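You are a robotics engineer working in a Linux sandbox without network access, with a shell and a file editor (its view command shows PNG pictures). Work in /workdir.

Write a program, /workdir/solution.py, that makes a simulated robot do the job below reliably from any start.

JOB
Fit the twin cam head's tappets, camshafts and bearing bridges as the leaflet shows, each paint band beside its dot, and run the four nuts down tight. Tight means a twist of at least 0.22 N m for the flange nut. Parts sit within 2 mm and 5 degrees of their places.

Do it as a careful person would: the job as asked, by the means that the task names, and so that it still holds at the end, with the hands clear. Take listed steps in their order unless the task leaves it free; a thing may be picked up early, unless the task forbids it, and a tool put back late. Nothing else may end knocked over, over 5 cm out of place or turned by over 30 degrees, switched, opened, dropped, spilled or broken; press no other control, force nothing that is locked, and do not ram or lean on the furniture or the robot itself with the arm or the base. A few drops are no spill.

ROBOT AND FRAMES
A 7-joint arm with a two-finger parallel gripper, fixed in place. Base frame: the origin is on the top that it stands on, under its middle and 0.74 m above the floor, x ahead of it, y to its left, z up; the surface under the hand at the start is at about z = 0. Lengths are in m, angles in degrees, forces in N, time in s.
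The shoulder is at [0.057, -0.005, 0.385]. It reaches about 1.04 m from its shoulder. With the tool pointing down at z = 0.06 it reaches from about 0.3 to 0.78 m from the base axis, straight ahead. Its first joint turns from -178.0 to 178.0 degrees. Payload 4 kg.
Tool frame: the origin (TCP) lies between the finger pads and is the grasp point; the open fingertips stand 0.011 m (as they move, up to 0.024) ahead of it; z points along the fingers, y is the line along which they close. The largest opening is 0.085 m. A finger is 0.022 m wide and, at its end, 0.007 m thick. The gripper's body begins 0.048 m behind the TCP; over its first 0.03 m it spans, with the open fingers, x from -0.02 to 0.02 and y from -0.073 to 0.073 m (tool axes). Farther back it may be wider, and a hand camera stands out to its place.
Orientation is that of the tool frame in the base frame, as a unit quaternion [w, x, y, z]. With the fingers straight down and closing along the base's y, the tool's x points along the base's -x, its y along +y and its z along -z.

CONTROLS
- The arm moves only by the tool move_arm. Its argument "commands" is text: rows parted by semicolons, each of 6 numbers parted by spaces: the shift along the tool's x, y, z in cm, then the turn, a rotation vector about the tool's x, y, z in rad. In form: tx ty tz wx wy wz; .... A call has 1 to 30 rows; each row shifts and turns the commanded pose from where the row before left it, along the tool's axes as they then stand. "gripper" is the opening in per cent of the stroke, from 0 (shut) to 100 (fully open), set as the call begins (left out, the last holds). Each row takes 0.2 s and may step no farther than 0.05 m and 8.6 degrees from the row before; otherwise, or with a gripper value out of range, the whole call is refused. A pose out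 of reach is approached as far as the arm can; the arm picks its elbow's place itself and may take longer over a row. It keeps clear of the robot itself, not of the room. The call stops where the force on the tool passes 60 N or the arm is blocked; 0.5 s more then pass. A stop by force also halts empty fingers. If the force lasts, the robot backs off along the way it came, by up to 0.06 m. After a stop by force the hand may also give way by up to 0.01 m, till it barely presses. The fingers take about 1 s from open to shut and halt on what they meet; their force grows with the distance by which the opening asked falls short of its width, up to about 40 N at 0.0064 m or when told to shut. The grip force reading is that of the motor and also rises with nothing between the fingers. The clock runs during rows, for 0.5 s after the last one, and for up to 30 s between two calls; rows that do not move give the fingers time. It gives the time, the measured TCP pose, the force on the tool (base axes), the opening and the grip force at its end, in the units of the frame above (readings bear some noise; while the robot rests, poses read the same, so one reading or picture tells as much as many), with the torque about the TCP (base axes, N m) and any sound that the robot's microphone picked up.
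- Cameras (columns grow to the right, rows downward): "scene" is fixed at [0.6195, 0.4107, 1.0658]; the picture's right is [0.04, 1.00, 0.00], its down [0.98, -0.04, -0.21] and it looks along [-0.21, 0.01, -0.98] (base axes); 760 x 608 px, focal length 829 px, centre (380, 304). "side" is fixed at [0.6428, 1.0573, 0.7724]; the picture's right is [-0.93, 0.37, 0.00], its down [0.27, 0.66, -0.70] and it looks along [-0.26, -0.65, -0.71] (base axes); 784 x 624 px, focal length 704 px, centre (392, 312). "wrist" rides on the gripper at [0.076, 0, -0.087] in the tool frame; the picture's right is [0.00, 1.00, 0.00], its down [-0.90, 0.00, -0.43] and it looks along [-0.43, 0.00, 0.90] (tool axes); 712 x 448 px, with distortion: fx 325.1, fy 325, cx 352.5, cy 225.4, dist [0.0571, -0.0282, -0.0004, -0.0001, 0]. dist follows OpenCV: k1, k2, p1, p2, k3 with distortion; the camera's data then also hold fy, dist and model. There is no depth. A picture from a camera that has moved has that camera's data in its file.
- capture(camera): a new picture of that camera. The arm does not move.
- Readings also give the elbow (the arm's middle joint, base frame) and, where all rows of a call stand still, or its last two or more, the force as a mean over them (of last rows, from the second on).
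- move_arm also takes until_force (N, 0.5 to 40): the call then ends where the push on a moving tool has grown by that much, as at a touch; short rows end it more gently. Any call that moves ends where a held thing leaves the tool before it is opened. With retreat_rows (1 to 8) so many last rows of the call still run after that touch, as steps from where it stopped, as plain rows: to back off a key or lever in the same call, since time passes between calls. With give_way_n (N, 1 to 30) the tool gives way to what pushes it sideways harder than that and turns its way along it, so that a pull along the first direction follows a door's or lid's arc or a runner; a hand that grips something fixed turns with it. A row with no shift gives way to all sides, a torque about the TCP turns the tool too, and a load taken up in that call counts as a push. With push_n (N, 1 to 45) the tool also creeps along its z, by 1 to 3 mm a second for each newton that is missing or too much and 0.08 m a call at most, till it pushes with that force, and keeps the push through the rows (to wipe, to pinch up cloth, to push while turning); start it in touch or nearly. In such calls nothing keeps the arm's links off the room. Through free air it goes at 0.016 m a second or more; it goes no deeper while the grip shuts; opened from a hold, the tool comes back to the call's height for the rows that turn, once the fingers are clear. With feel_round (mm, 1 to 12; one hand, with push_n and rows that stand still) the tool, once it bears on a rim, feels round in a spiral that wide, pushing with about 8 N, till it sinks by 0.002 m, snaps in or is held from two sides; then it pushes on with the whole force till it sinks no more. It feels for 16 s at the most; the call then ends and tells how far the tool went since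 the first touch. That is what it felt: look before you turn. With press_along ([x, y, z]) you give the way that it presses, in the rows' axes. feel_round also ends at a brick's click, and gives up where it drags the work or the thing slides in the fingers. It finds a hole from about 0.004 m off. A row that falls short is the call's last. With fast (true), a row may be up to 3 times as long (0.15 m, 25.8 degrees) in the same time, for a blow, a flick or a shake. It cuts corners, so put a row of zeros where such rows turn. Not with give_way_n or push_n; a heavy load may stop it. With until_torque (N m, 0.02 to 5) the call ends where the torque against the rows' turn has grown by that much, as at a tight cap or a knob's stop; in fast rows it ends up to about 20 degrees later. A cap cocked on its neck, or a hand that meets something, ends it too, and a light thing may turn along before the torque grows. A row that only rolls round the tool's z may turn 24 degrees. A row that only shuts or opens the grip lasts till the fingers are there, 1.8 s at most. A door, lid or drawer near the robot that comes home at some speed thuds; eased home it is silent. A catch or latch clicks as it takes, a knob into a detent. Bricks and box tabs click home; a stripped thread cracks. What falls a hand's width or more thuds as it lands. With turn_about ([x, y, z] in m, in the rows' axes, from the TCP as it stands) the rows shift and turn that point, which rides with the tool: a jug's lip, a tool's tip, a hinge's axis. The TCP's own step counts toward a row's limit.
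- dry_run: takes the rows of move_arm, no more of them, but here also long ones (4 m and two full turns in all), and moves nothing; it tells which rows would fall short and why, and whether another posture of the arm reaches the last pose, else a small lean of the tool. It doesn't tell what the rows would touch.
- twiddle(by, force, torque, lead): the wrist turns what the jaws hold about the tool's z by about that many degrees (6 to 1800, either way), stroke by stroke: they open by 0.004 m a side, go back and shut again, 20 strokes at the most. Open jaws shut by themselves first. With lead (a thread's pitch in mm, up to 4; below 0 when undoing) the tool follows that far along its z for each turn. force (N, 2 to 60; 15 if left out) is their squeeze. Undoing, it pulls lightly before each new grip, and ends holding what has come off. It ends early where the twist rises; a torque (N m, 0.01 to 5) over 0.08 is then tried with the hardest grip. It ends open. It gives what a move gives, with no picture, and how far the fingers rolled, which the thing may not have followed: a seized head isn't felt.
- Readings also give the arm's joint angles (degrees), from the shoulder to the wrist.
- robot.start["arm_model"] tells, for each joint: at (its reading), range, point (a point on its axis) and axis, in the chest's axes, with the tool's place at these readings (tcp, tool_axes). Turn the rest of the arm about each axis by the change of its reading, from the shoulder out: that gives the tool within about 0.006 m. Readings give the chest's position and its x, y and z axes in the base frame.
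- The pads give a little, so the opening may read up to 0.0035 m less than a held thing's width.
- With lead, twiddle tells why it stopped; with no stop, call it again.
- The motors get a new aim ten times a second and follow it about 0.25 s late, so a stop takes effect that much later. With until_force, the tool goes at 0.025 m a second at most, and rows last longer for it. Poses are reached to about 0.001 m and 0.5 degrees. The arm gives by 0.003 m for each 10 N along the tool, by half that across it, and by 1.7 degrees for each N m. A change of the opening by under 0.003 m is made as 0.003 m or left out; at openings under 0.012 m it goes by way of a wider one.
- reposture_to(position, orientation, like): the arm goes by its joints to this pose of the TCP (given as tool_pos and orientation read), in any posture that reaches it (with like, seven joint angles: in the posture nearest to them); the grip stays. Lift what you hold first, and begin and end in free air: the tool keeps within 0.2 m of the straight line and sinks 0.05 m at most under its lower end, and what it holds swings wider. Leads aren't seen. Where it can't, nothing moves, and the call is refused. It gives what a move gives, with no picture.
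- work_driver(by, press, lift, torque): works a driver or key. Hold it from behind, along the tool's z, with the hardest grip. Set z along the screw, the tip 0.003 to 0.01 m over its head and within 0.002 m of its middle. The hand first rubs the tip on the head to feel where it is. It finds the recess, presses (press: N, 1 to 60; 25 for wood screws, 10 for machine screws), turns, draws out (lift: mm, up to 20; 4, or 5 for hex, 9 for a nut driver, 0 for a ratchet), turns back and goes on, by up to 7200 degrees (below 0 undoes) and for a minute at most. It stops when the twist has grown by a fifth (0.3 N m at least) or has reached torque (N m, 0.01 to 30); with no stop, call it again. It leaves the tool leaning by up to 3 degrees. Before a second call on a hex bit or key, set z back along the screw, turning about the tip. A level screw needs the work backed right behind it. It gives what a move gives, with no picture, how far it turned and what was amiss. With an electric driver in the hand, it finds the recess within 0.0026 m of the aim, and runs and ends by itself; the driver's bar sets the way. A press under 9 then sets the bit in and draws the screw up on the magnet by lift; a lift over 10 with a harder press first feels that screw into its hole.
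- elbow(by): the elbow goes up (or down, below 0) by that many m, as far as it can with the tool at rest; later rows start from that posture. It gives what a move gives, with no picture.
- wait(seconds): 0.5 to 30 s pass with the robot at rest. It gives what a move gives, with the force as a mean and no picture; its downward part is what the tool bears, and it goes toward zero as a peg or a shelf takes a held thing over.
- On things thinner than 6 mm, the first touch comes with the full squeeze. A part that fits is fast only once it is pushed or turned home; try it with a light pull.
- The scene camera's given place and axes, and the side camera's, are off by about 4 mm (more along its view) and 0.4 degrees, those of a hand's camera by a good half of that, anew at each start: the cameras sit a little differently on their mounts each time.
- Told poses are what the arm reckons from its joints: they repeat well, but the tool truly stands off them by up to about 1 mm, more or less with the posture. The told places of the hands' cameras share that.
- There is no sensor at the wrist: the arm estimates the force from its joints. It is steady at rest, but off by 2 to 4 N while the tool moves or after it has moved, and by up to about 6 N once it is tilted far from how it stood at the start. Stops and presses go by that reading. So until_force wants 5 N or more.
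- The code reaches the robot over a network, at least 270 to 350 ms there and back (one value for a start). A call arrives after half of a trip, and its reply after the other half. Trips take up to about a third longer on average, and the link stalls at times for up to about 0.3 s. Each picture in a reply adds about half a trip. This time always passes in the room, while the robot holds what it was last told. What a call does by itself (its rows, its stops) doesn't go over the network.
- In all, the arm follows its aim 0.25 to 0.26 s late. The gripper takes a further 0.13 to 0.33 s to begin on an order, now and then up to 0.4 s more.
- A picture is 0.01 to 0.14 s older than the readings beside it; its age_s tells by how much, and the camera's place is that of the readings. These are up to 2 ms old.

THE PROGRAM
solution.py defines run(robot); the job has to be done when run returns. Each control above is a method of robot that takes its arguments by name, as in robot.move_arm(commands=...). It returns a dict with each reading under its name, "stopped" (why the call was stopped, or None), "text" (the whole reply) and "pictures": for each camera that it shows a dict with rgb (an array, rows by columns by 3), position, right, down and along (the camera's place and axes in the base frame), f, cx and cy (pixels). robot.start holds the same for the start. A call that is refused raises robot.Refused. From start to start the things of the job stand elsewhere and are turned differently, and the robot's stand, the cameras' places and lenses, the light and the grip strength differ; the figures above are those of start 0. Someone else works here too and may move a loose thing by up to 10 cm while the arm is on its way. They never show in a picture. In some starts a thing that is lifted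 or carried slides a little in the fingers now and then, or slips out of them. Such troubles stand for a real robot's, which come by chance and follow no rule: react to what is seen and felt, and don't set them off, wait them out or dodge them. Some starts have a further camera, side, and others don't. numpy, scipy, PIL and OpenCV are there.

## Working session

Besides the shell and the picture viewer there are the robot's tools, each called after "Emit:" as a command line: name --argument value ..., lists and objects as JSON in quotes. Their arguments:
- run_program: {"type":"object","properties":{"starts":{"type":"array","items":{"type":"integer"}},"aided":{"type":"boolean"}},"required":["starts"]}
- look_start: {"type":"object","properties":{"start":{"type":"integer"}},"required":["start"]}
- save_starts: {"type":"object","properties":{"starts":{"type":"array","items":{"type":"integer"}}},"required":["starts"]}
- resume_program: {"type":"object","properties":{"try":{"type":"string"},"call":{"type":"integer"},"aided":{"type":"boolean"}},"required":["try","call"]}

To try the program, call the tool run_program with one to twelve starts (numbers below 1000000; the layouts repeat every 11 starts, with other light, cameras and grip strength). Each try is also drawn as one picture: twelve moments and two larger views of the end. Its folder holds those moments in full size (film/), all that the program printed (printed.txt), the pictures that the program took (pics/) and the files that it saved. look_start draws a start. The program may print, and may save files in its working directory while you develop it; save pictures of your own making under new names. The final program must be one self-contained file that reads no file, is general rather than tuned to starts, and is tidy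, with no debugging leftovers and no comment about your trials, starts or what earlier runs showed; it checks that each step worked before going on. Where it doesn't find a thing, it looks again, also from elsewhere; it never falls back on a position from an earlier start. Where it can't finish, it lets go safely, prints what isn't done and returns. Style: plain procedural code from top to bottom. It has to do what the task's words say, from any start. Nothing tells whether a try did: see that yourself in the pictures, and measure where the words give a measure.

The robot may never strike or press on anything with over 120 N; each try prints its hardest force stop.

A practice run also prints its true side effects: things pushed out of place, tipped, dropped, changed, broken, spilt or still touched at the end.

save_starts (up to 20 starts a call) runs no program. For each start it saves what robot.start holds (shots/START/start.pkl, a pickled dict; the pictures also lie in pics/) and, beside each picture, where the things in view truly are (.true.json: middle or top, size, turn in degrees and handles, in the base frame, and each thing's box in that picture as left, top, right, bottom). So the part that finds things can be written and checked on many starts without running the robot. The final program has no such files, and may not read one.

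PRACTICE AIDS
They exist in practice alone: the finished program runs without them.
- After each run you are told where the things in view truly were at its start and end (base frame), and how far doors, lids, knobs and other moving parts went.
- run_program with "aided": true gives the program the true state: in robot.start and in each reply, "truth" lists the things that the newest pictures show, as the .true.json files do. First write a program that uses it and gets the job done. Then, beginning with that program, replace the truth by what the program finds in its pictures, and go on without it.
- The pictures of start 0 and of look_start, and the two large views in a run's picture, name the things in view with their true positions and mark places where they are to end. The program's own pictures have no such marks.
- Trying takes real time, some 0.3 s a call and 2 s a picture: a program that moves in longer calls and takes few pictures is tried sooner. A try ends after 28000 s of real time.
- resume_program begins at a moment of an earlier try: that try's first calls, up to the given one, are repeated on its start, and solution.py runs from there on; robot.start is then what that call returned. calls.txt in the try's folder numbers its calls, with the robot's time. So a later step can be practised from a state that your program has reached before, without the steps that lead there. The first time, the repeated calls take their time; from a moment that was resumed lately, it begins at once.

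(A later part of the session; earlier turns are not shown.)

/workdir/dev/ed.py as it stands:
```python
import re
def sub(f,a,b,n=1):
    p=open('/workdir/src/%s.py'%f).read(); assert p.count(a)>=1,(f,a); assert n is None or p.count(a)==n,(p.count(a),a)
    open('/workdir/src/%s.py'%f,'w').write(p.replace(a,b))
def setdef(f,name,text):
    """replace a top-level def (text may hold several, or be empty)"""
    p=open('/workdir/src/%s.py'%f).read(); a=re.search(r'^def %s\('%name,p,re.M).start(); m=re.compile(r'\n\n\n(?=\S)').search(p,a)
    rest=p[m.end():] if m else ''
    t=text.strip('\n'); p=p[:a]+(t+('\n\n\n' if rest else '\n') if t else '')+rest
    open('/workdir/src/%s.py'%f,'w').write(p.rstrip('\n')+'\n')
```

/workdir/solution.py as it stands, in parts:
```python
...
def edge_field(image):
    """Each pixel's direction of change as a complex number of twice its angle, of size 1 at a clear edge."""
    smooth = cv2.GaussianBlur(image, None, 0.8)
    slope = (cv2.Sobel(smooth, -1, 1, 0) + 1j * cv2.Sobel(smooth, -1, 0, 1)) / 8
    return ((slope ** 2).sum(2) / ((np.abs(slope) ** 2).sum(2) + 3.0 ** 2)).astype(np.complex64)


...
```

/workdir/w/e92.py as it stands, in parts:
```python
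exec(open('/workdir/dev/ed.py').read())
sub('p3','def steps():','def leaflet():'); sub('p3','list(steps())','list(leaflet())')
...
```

View /workdir/w/end_wrist.png

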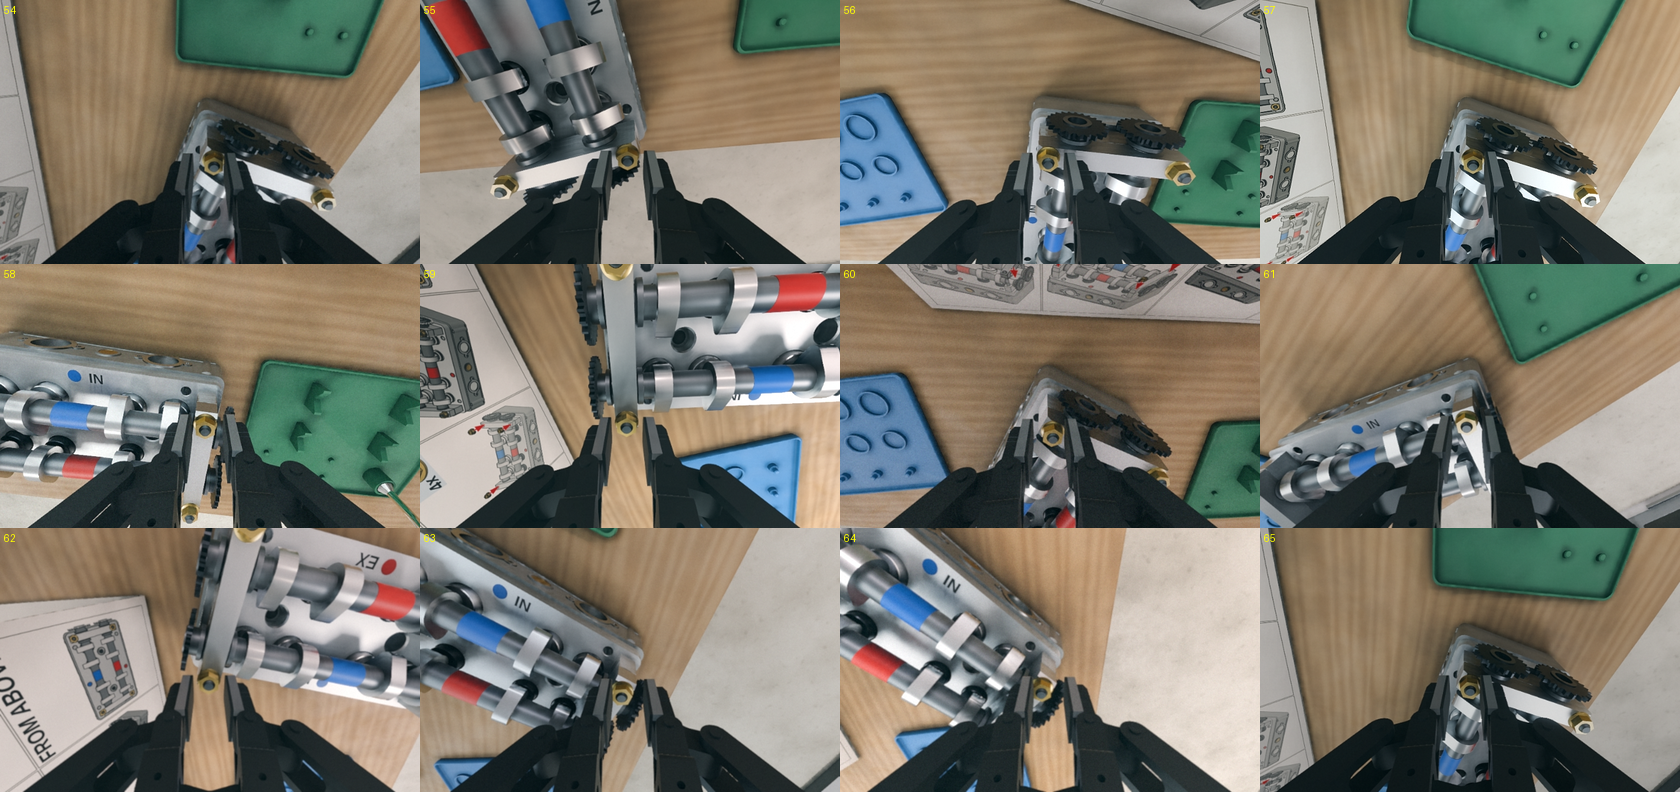

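View /workdir/w/end_film.png

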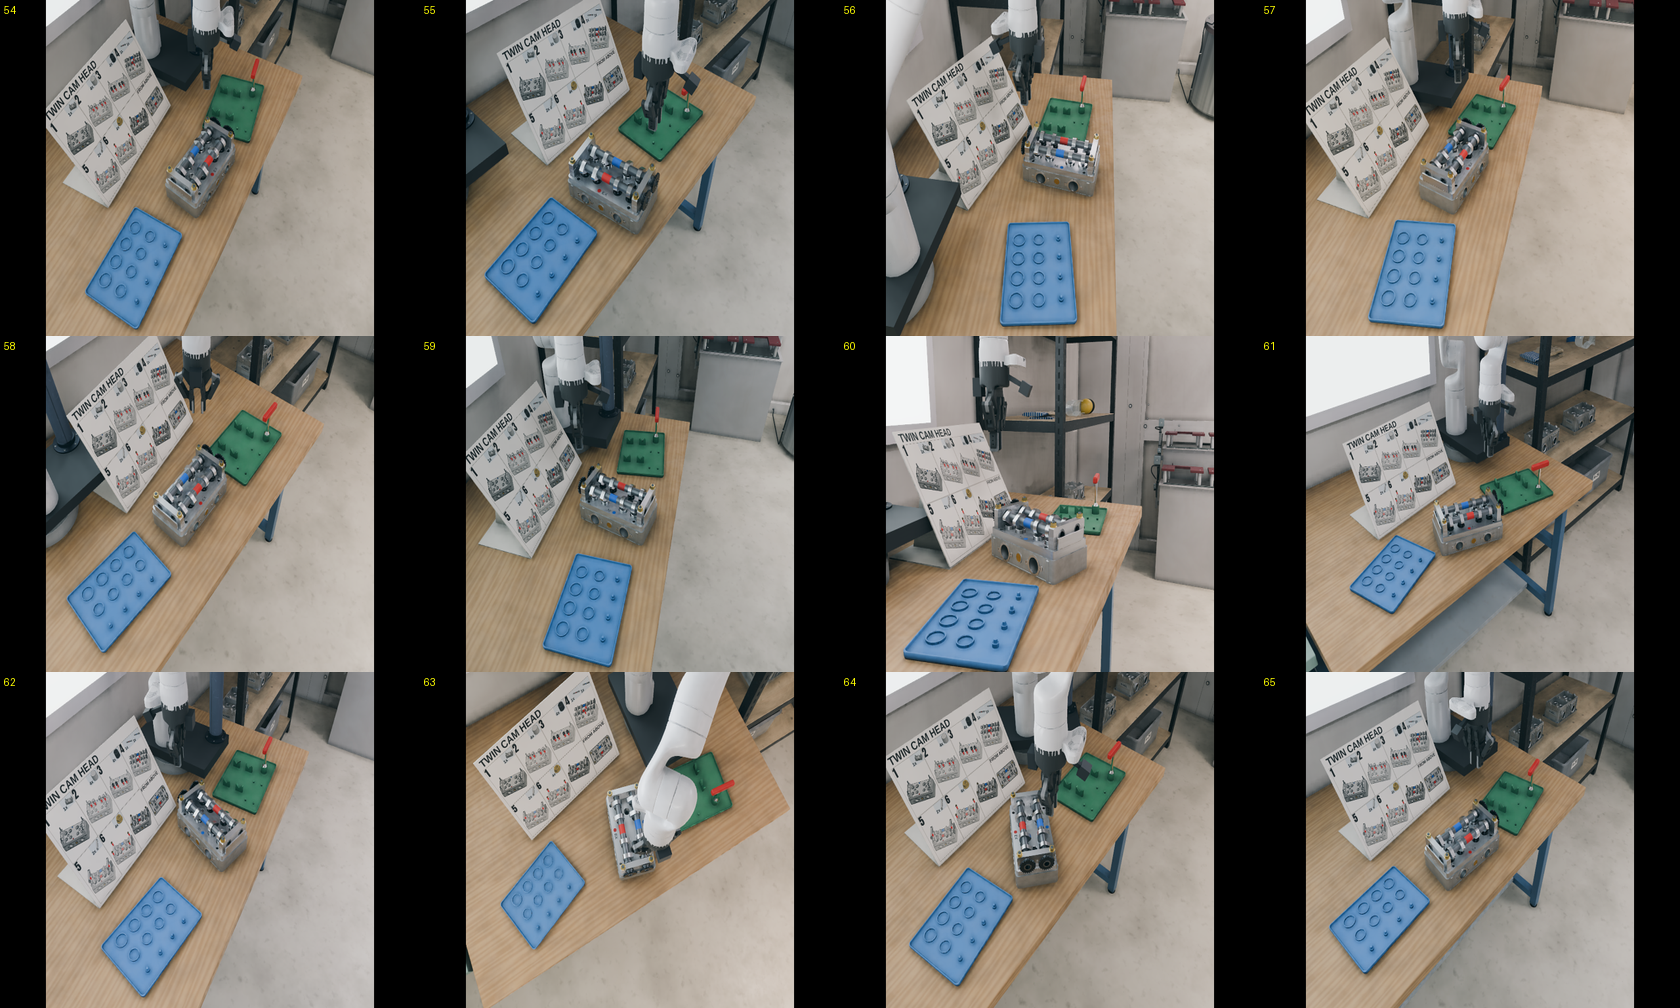

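```bash
cd /workdir && ls runs | awk -F_ '{print $1}' | sort | uniq -c | tail -12; ls dev; cat dev/build.py; cat dev/sm.sh; ls runs/034*; 
```

```text
      6 024
      2 025
     12 026
      1 027
      1 028
      1 029
      1 030
      1 031
     12 032
      1 033
      1 034
     12 035
base0.py
base1.py
build.py
e1.py
e2.py
e3.py
e4.py
e5.py
e6.py
e7.py
e8.py
ed.py
lib.py
mkresume.py
mont.py
o_cam.py
o_mix.py
o_tap.py
off.py
pics.py
sm.sh
smoke.py
tail.py
x_deep.py
x_drop.py
x_offset.py
x_resume.py
x_short.py
x_slip.py
x_truth.py
import sys,re
src=''.join(open('/workdir/src/%s.py'%f).read() for f in ('p1','p2','p3'))
def dev_source(extra=''):
    names=set(re.findall(r'^def (\w+)',src,re.M))
    enter=[n for n in 'learn_camera find_head survey find_part fit_part pick insert run_down suspects inspect set_aside set_down seated press find_nut_again secure'.split() if n in names]
    exit_=[n for n in 'fit parts_in plan_for head_in calibrate height_over find_nut lower_to feel_in lying_at right_way_round at_rest plan_aside hollowness step_at'.split() if n in names]
    return src+'\nTRACE_ENTER=%r\nTRACE_EXIT=%r\n'%(enter,exit_)+open('/workdir/dev/tail.py').read()+extra
if __name__=='__main__':
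    if sys.argv[1:]==['final']: out=src
    else: out=dev_source(''.join('\n'+open(f).read() for f in sys.argv[1:]))
    compile(out,'solution','exec'); open('/workdir/solution.py','w').write(out); print(len(out.split('\n')),'lines')
#!/bin/bash
# summary of recovery logs
for r in "$@"; do echo "== $r"; grep -E "DROP|INSPECT|RESULT|< hollowness|< plan_aside|< suspects|< press|Error|Traceback|< seated False|< plan_for" runs/$r/log.txt | sed -E 's/^ +//; s/pose=.*tool=/tool=/; s/stance=.*gap=/gap=/' | cut -c1-${W:-210}; done
calls.txt
film
film.png
log.txt
pics
printed.txt
replies.pkl
solution.py
states.pkl
```

```bash
cd /workdir && python3 - <<'E'
import re
for s in range(54,66):
    L=[l.split() for l in open(f'runs/035_start{s}/calls.txt')]
    kinds={}
    for l in L: kinds[l[3]]=kinds.get(l[3],0)+1
    print(s,kinds)
E
sed -n 300,420p runs/035_start56/calls.txt | awk '{printf "%s:%s:%s ", $1,$2,substr($4,1,1)}'
```

```text
54 {'capture': 155, 'move_arm': 461, 'dry_run': 44, 'elbow': 2}
55 {'capture': 138, 'move_arm': 420, 'dry_run': 32, 'elbow': 1}
56 {'capture': 145, 'move_arm': 452, 'dry_run': 32, 'elbow': 1}
57 {'capture': 139, 'move_arm': 435, 'dry_run': 66, 'elbow': 1}
58 {'capture': 138, 'move_arm': 449, 'dry_run': 32, 'elbow': 1}
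59 {'capture': 138, 'move_arm': 403, 'dry_run': 33, 'elbow': 2}
60 {'capture': 139, 'move_arm': 456, 'dry_run': 32, 'elbow': 2}
61 {'capture': 143, 'move_arm': 468, 'dry_run': 32, 'elbow': 1}
62 {'capture': 140, 'move_arm': 457, 'dry_run': 44, 'elbow': 3}
63 {'capture': 141, 'move_arm': 428, 'dry_run': 69, 'elbow': 2}
64 {'capture': 143, 'move_arm': 448, 'dry_run': 32, 'elbow': 1}
65 {'capture': 139, 'move_arm': 474, 'dry_run': 32, 'elbow': 1}
300:493.8:m 301:494.1:c 302:495.7:m 303:497.5:m 304:504.1:m 305:506.5:m 306:512.0:m 307:512.4:c 308:513.7:m 309:515.4:m 310:521.0:m 311:522.5:m 312:528.0:m 313:528.4:c 314:529.7:m 315:531.4:m 316:536.9:m 317:538.7:m 318:544.2:m 319:544.6:c 320:545.9:m 321:547.4:m 322:553.0:m 323:554.6:m 324:560.1:m 325:560.5:c 326:561.8:m 327:563.3:m 328:570.0:m 329:572.2:m 330:577.8:m 331:578.1:c 332:579.5:m 333:581.2:m 334:586.8:m 335:588.2:m 336:593.8:m 337:594.2:c 338:595.5:m 339:597.2:m 340:603.0:m 341:604.4:m 342:610.0:m 343:610.4:c 344:611.8:m 345:613.4:m 346:615.9:m 347:617.1:m 348:618.4:m 349:619.7:m 350:621.1:m 351:624.1:m 352:624.5:c 353:627.0:m 354:628.5:m 355:630.2:m 356:631.5:m 357:633.4:m 358:634.7:m 359:635.0:c 360:636.4:m 361:637.9:m 362:639.2:m 363:640.5:m 364:641.8:m 365:643.2:m 366:645.2:m 367:645.6:c 368:648.1:m 369:649.8:m 370:653.1:m 371:655.1:m 372:657.1:m 373:658.3:m 374:658.7:d 375:659.1:d 376:662.2:m 377:662.6:c 378:664.4:m 379:664.8:c 380:667.6:m 381:669.3:m 382:672.6:m 383:672.9:c 384:674.5:m 385:674.9:c 386:676.6:m 387:677.9:m 388:679.3:m 389:680.6:m 390:682.2:m 391:683.2:m 392:684.5:m 393:684.9:c 394:686.4:m 395:688.1:m 396:693.5:m 397:694.8:m 398:696.6:m 399:702.0:m 400:702.4:c 401:703.7:m 402:705.2:m 403:711.0:m 404:712.3:m 405:714.1:m 406:719.5:m 407:719.9:c 408:721.2:m 409:722.7:m 410:728.1:m 411:729.3:m 412:731.2:m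 413:736.6:m 414:737.0:c 415:738.3:m 416:740.0:m 417:745.4:m 418:746.6:m 419:748.5:m 420:753.9:m 
```

```bash
cd /workdir && cat dev/tail.py; grep -n -i "stop" runs/034*/log.txt | cut -c1-220 | tail -12; ls runs/026* -d; ls w/*.py | tail -20
```

```text
# ================================================================ development only
import pickle, time, traceback, warnings, sys
warnings.simplefilter('ignore')
np.set_printoptions(precision=1, suppress=True, linewidth=220)
DEV = SimpleNamespace(t0=time.time(), limit=4500, log=None, n=0, pic=0, clock=0, depth=0, replay=False)
def log(*a):
    print('  ' * DEV.depth + ' '.join(str(x) for x in a), file=DEV.log, flush=True)
def show(v):
    if isinstance(v, tuple) and len(v) == 2 and isinstance(v[1], np.ndarray) and v[1].shape == (3, 3):
        if -0.999999 < v[1][2, 2] < -0.55:
            y, l = yaw_and_lean(v[1]); return '<%s y%.1f l%s>' % (v[0] * 1000, y / DEG, l / DEG)
        if v[1][2, 2] < 0.9999: return '<%s y%.1f tilt%.0f to%.0f>' % (v[0] * 1000, heading(v[1][:, 0]) / DEG, tilt_of(v[1]) / DEG, heading(v[1][:, 2]) / DEG)
        return '<%s y%.1f>' % (v[0] * 1000, heading(v[1][:, 0]) / DEG)
    if isinstance(v, SimpleNamespace):
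        if hasattr(v, 'share'):
            return '{%s %s n%d s%.2f m%.2f d%s %s}' % (v.kind, show(v.pose), v.count, v.share, v.match, v.shift[:3] * 1000, v.shift[3:] / DEG)
        if hasattr(v, 'image'): return 'pic%s' % getattr(v, 'n', '?')
        return '{' + ' '.join('%s=%s' % (k, show(x)) for k, x in vars(v).items()) + '}'
    if isinstance(v, np.ndarray): return str(v * 1000)
    if isinstance(v, (float, np.floating)): return '%.4g' % v
    if isinstance(v, dict): return '..'
    if isinstance(v, list): return '[' + ' '.join(show(x) for x in v[:4]) + ']'
    return str(v)
class Spy:
    def __init__(self, robot):
        self.robot = robot; self.start = robot.start; self.Refused = robot.Refused
        self.f = open('replies.pkl', 'wb') if not DEV.replay else None
        self.keep('start', {}, robot.start)
    def keep(self, name, kw, r):
        if self.f:
            q = dict(r); q['pictures'] = {k: dict(p, rgb=cv2.imencode('.png', p['rgb'], [cv2.IMWRITE_PNG_COMPRESSION, 1])[1]) for k, p in (r.get('pictures') or {}).items()}
            pickle.dump((name, kw, q), self.f); self.f.flush()
    def __getattr__(self, name):
        def call(**kw):
            if time.time() - DEV.t0 > DEV.limit: raise TimeoutError('development time limit')
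            r = getattr(self.robot, name)(**kw); DEV.n += 1
            self.keep(name, kw, r)
            if name == 'dry_run':
                if 'every row is in reach' not in r['text']: log('#%d dry' % DEV.n, r['text'][:90].replace('\n', ' '))
                return r
            if name == 'capture': DEV.pic += 1
            else: DEV.clock = r['clock']; DEV.last = r
            return r
        return call
_follow = follow
def follow(poses, **kw):
    out = _follow(poses, **kw); r = DEV.last
    skip = ('chest', 'elbow', 'orientation', 'joint', 'clock', 'tool_pos', 'wrist_force', 'torque', 'finger_gap', 'gripper_force', 'mean force')
    log('#%d t%.1f %dr %s e%s F%s T%.2f g%.1f/%.0f j7 %.0f' % (DEV.n, r['clock'], len(poses), show(arm.pose), (arm.pose[0] - poses[-1][0]) * 1000, vec(*r['wrist_force']), r['torque'][2], arm.gap * 1000, r['gripper_force'], arm.joints[6] / DEG),
        ' '.join('%s=%s' % (k, show(v)) for k, v in kw.items() if k != 'touching'), ' ; '.join(l[:110] for l in r['text'].split('\n') if not l.startswith(skip)))
    return out
_snapshot = snapshot
def snapshot(name='wrist'):
    before = arm.pose
    cam = _snapshot(name); cam.n = DEV.n
    log('#%d pic %s settle%s e%s' % (DEV.n, name, (arm.pose[0] - before[0]) * 1000, (arm.pose[0] - arm.aim[0]) * 1000))
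    if not DEV.replay:
        pickle.dump((DEV.n, {k: ([c.n for c in v] if k == 'before' else v) for k, v in vars(world).items()}, {k: v for k, v in vars(arm).items() if k not in ('robot', 'reply')}), DEV.states); DEV.states.flush()
    return cam
_lift = lift_elbow
def lift_elbow():
    n, p, e = DEV.n, arm.pose, vec(*arm.reply['elbow']); _lift()
    if DEV.n > n: log('#%d elbow' % DEV.n, e * 1000, '->', vec(*arm.reply['elbow']) * 1000, 'tool moved', (arm.pose[0] - p[0]) * 1000, 'j7 %.0f' % (arm.joints[6] / DEG), DEV.last['text'][-100:].replace('\n', ' '))
_unflip = unflip_wrist
def unflip_wrist():
    n, q = DEV.n, arm.joints; _unflip()
    if DEV.n > n: log('#%d UNFLIP' % DEV.n, q / DEG, '->', arm.joints / DEG)
def traced(name, enter=True):
    f = globals()[name]
    def g(*a, **kw):
        caller = sys._getframe(1).f_code.co_name
        if name == 'fit' and caller in ('<listcomp>', 'parts_in', 'head_in', 'pulled_in'): return f(*a, **kw)
        if enter: log('>', name, *[show(x) for x in a]); DEV.depth += 1
        try: out = f(*a, **kw)
        finally: DEV.depth -= enter
        if name in ('parts_in', 'driver_in') and not out: return out
        log('<', name, caller if name == 'fit' else '', show(out))
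        return out
    globals()[name] = g
for _n in TRACE_ENTER: traced(_n)
for _n in TRACE_EXIT: traced(_n, False)
_run = run
def run(robot):
    DEV.log = DEV.log or open('log.txt', 'w'); t0 = time.time()
    if not DEV.replay: DEV.states = open('states.pkl', 'wb')
    try:
        _run(Spy(robot))
    except Exception:
        log(traceback.format_exc()); print(traceback.format_exc()[-600:])
    log('END mount', world.mount[0] * 1000, turn_of(world.mount[1]) / DEG * 10, 'balance', world.balance * 100)
    print('robot time %.0f, calls %d, pics %d, real %.0f' % (DEV.clock, DEV.n, DEV.pic, time.time() - t0))
1231:      #1388 t3690.2 9r <[-20.4 331.3 252.8] y91.2 tilt180 to0> e[-0.6 -0.8 -0. ] F[1.7 0.4 3.3] T0.10 g85.0/0 j7 -33  stops so far: 7, the hardest at 60 N
1233:      #1390 t3696.0 21r <[-21.8 312.7 252.8] y-105.8 l[-0.1 -0.3]> e[ 0.6 -0.2 -0. ] F[ 2.2 -0.9  1.7] T-0.07 g85.0/0 j7 93  stops so far: 7, the hardest at 60 N
1235:      #1393 t3707.0 43r <[245.1 287.6 360.5] y-88.9 l[-0.2 -0.1]> e[0.7 0.1 1.4] F[ 1.7 -1.3  2. ] T-0.11 g85.0/0 j7 -149  stops so far: 7, the hardest at 60 N
1237:      #1395 t3710.6 11r <[606.8 324.9 252.7] y-88.7 l[-0.2 -0.3]> e[ 0.3  1.6 -0.1] F[ 0.5 -1.4  0.9] T-0.14 g85.0/0 j7 -124  stops so far: 7, the hardest at 60 N
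1249:      #1398 t3724.8 13r <[148.1 276.2 170.9] y-65.3 l[0.  0.2]> e[ 0.1 -0.7  0.9] F[ 1.  -1.7  1.5] T-0.02 g85.0/0 j7 -154  stops so far: 7, the hardest at 60 N
1250:      #1399 t3727.2 2r <[148.1 276.7 132.7] y-65.3 l[-0.1 -0.1]> e[ 0.1 -0.2  1.1] F[ 0.8 -1.3  0.7] T-0.08 g85.0/0 j7 -153 until_force=12 stops so far: 7, the hardest at 60 N
1252:      #1402 t3734.1 25r <[129.6 316.9 169.9] y115.2 l[ 0.1 -0.1]> e[-0.3  0.5 -0.1] F[ 1.6 -2.1  1.5] T-0.22 g85.0/0 j7 -20  stops so far: 7, the hardest at 60 N
1253:      #1403 t3736.2 2r <[129.6 316.7 140.1] y115.1 l[-0.  -0.2]> e[-0.3  0.3  0.5] F[ 1.8 -1.6  2.4] T-0.10 g85.0/0 j7 -25 until_force=12 stops so far: 7, the hardest at 60 N
1255:      #1406 t3740.9 14r <[121.6 249.8 170.6] y-154.8 l[3.  2.7]> e[0.5 0.4 0.6] F[ 2.  -0.5  2.3] T-0.23 g85.0/0 j7 56  stops so far: 7, the hardest at 60 N
1256:      #1407 elbow [372.9 139.1 629. ] -> [163.1 146.  765.8] tool moved [-0.1 -0.9 -0.5] j7 106 chest axes: [[1.0, 0.0, 0.0], [0.0, 1.0, 0.0], [0.0, 0.0, 1.0]] stops so far: 7, the hardest at 60 N
1257:      #1408 t3747.5 3r <[121.  249.4 107.5] y-155.3 l[2.8 2.8]> e[-0.1  0.   0. ] F[ 1.9 -0.9  1. ] T0.06 g85.0/0 j7 98 until_force=12 stops so far: 7, the hardest at 60 N
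1266:#1410 t3755.0 5r <[121.2 250.1 250. ] y-155.4 l[2.8 3. ]> e[ 0.2  0.5 -0. ] F[ 1.1 -2.5  1.3] T0.01 g85.0/0 j7 118  stops so far: 7, the hardest at 60 N
runs/026_start42
runs/026_start43
runs/026_start44
runs/026_start45
runs/026_start46
runs/026_start47
runs/026_start48
runs/026_start49
runs/026_start50
runs/026_start51
runs/026_start52
runs/026_start53
w/t69.py
w/t7.py
w/t70.py
w/t71.py
w/t72.py
w/t73.py
w/t74.py
w/t75.py
w/t76.py
w/t77.py
w/t78.py
w/t8.py
w/t80.py
w/t81.py
w/t82.py
w/t83.py
w/t84.py
w/t85.py
w/t9.py
w/x_head.py
```

```bash
cd /workdir && cp solution.py w/final_v27.py && cat > w/e93.py <<'E'
exec(open('dev/ed.py').read())
sub('p2', """    return ((slope ** 2).sum(2) / ((np.abs(slope) ** 2).sum(2) + 3.0 ** 2)).astype(np.complex64)
""", """    with np.errstate(invalid='ignore'):
        return ((slope ** 2).sum(2) / ((np.abs(slope) ** 2).sum(2) + 3.0 ** 2)).astype(np.complex64)
""", 1)
E
python3 w/e93.py && python3 dev/build.py && grep -n errstate solution.py
```

```text
2147 lines
881:    with np.errstate(invalid='ignore'):
```

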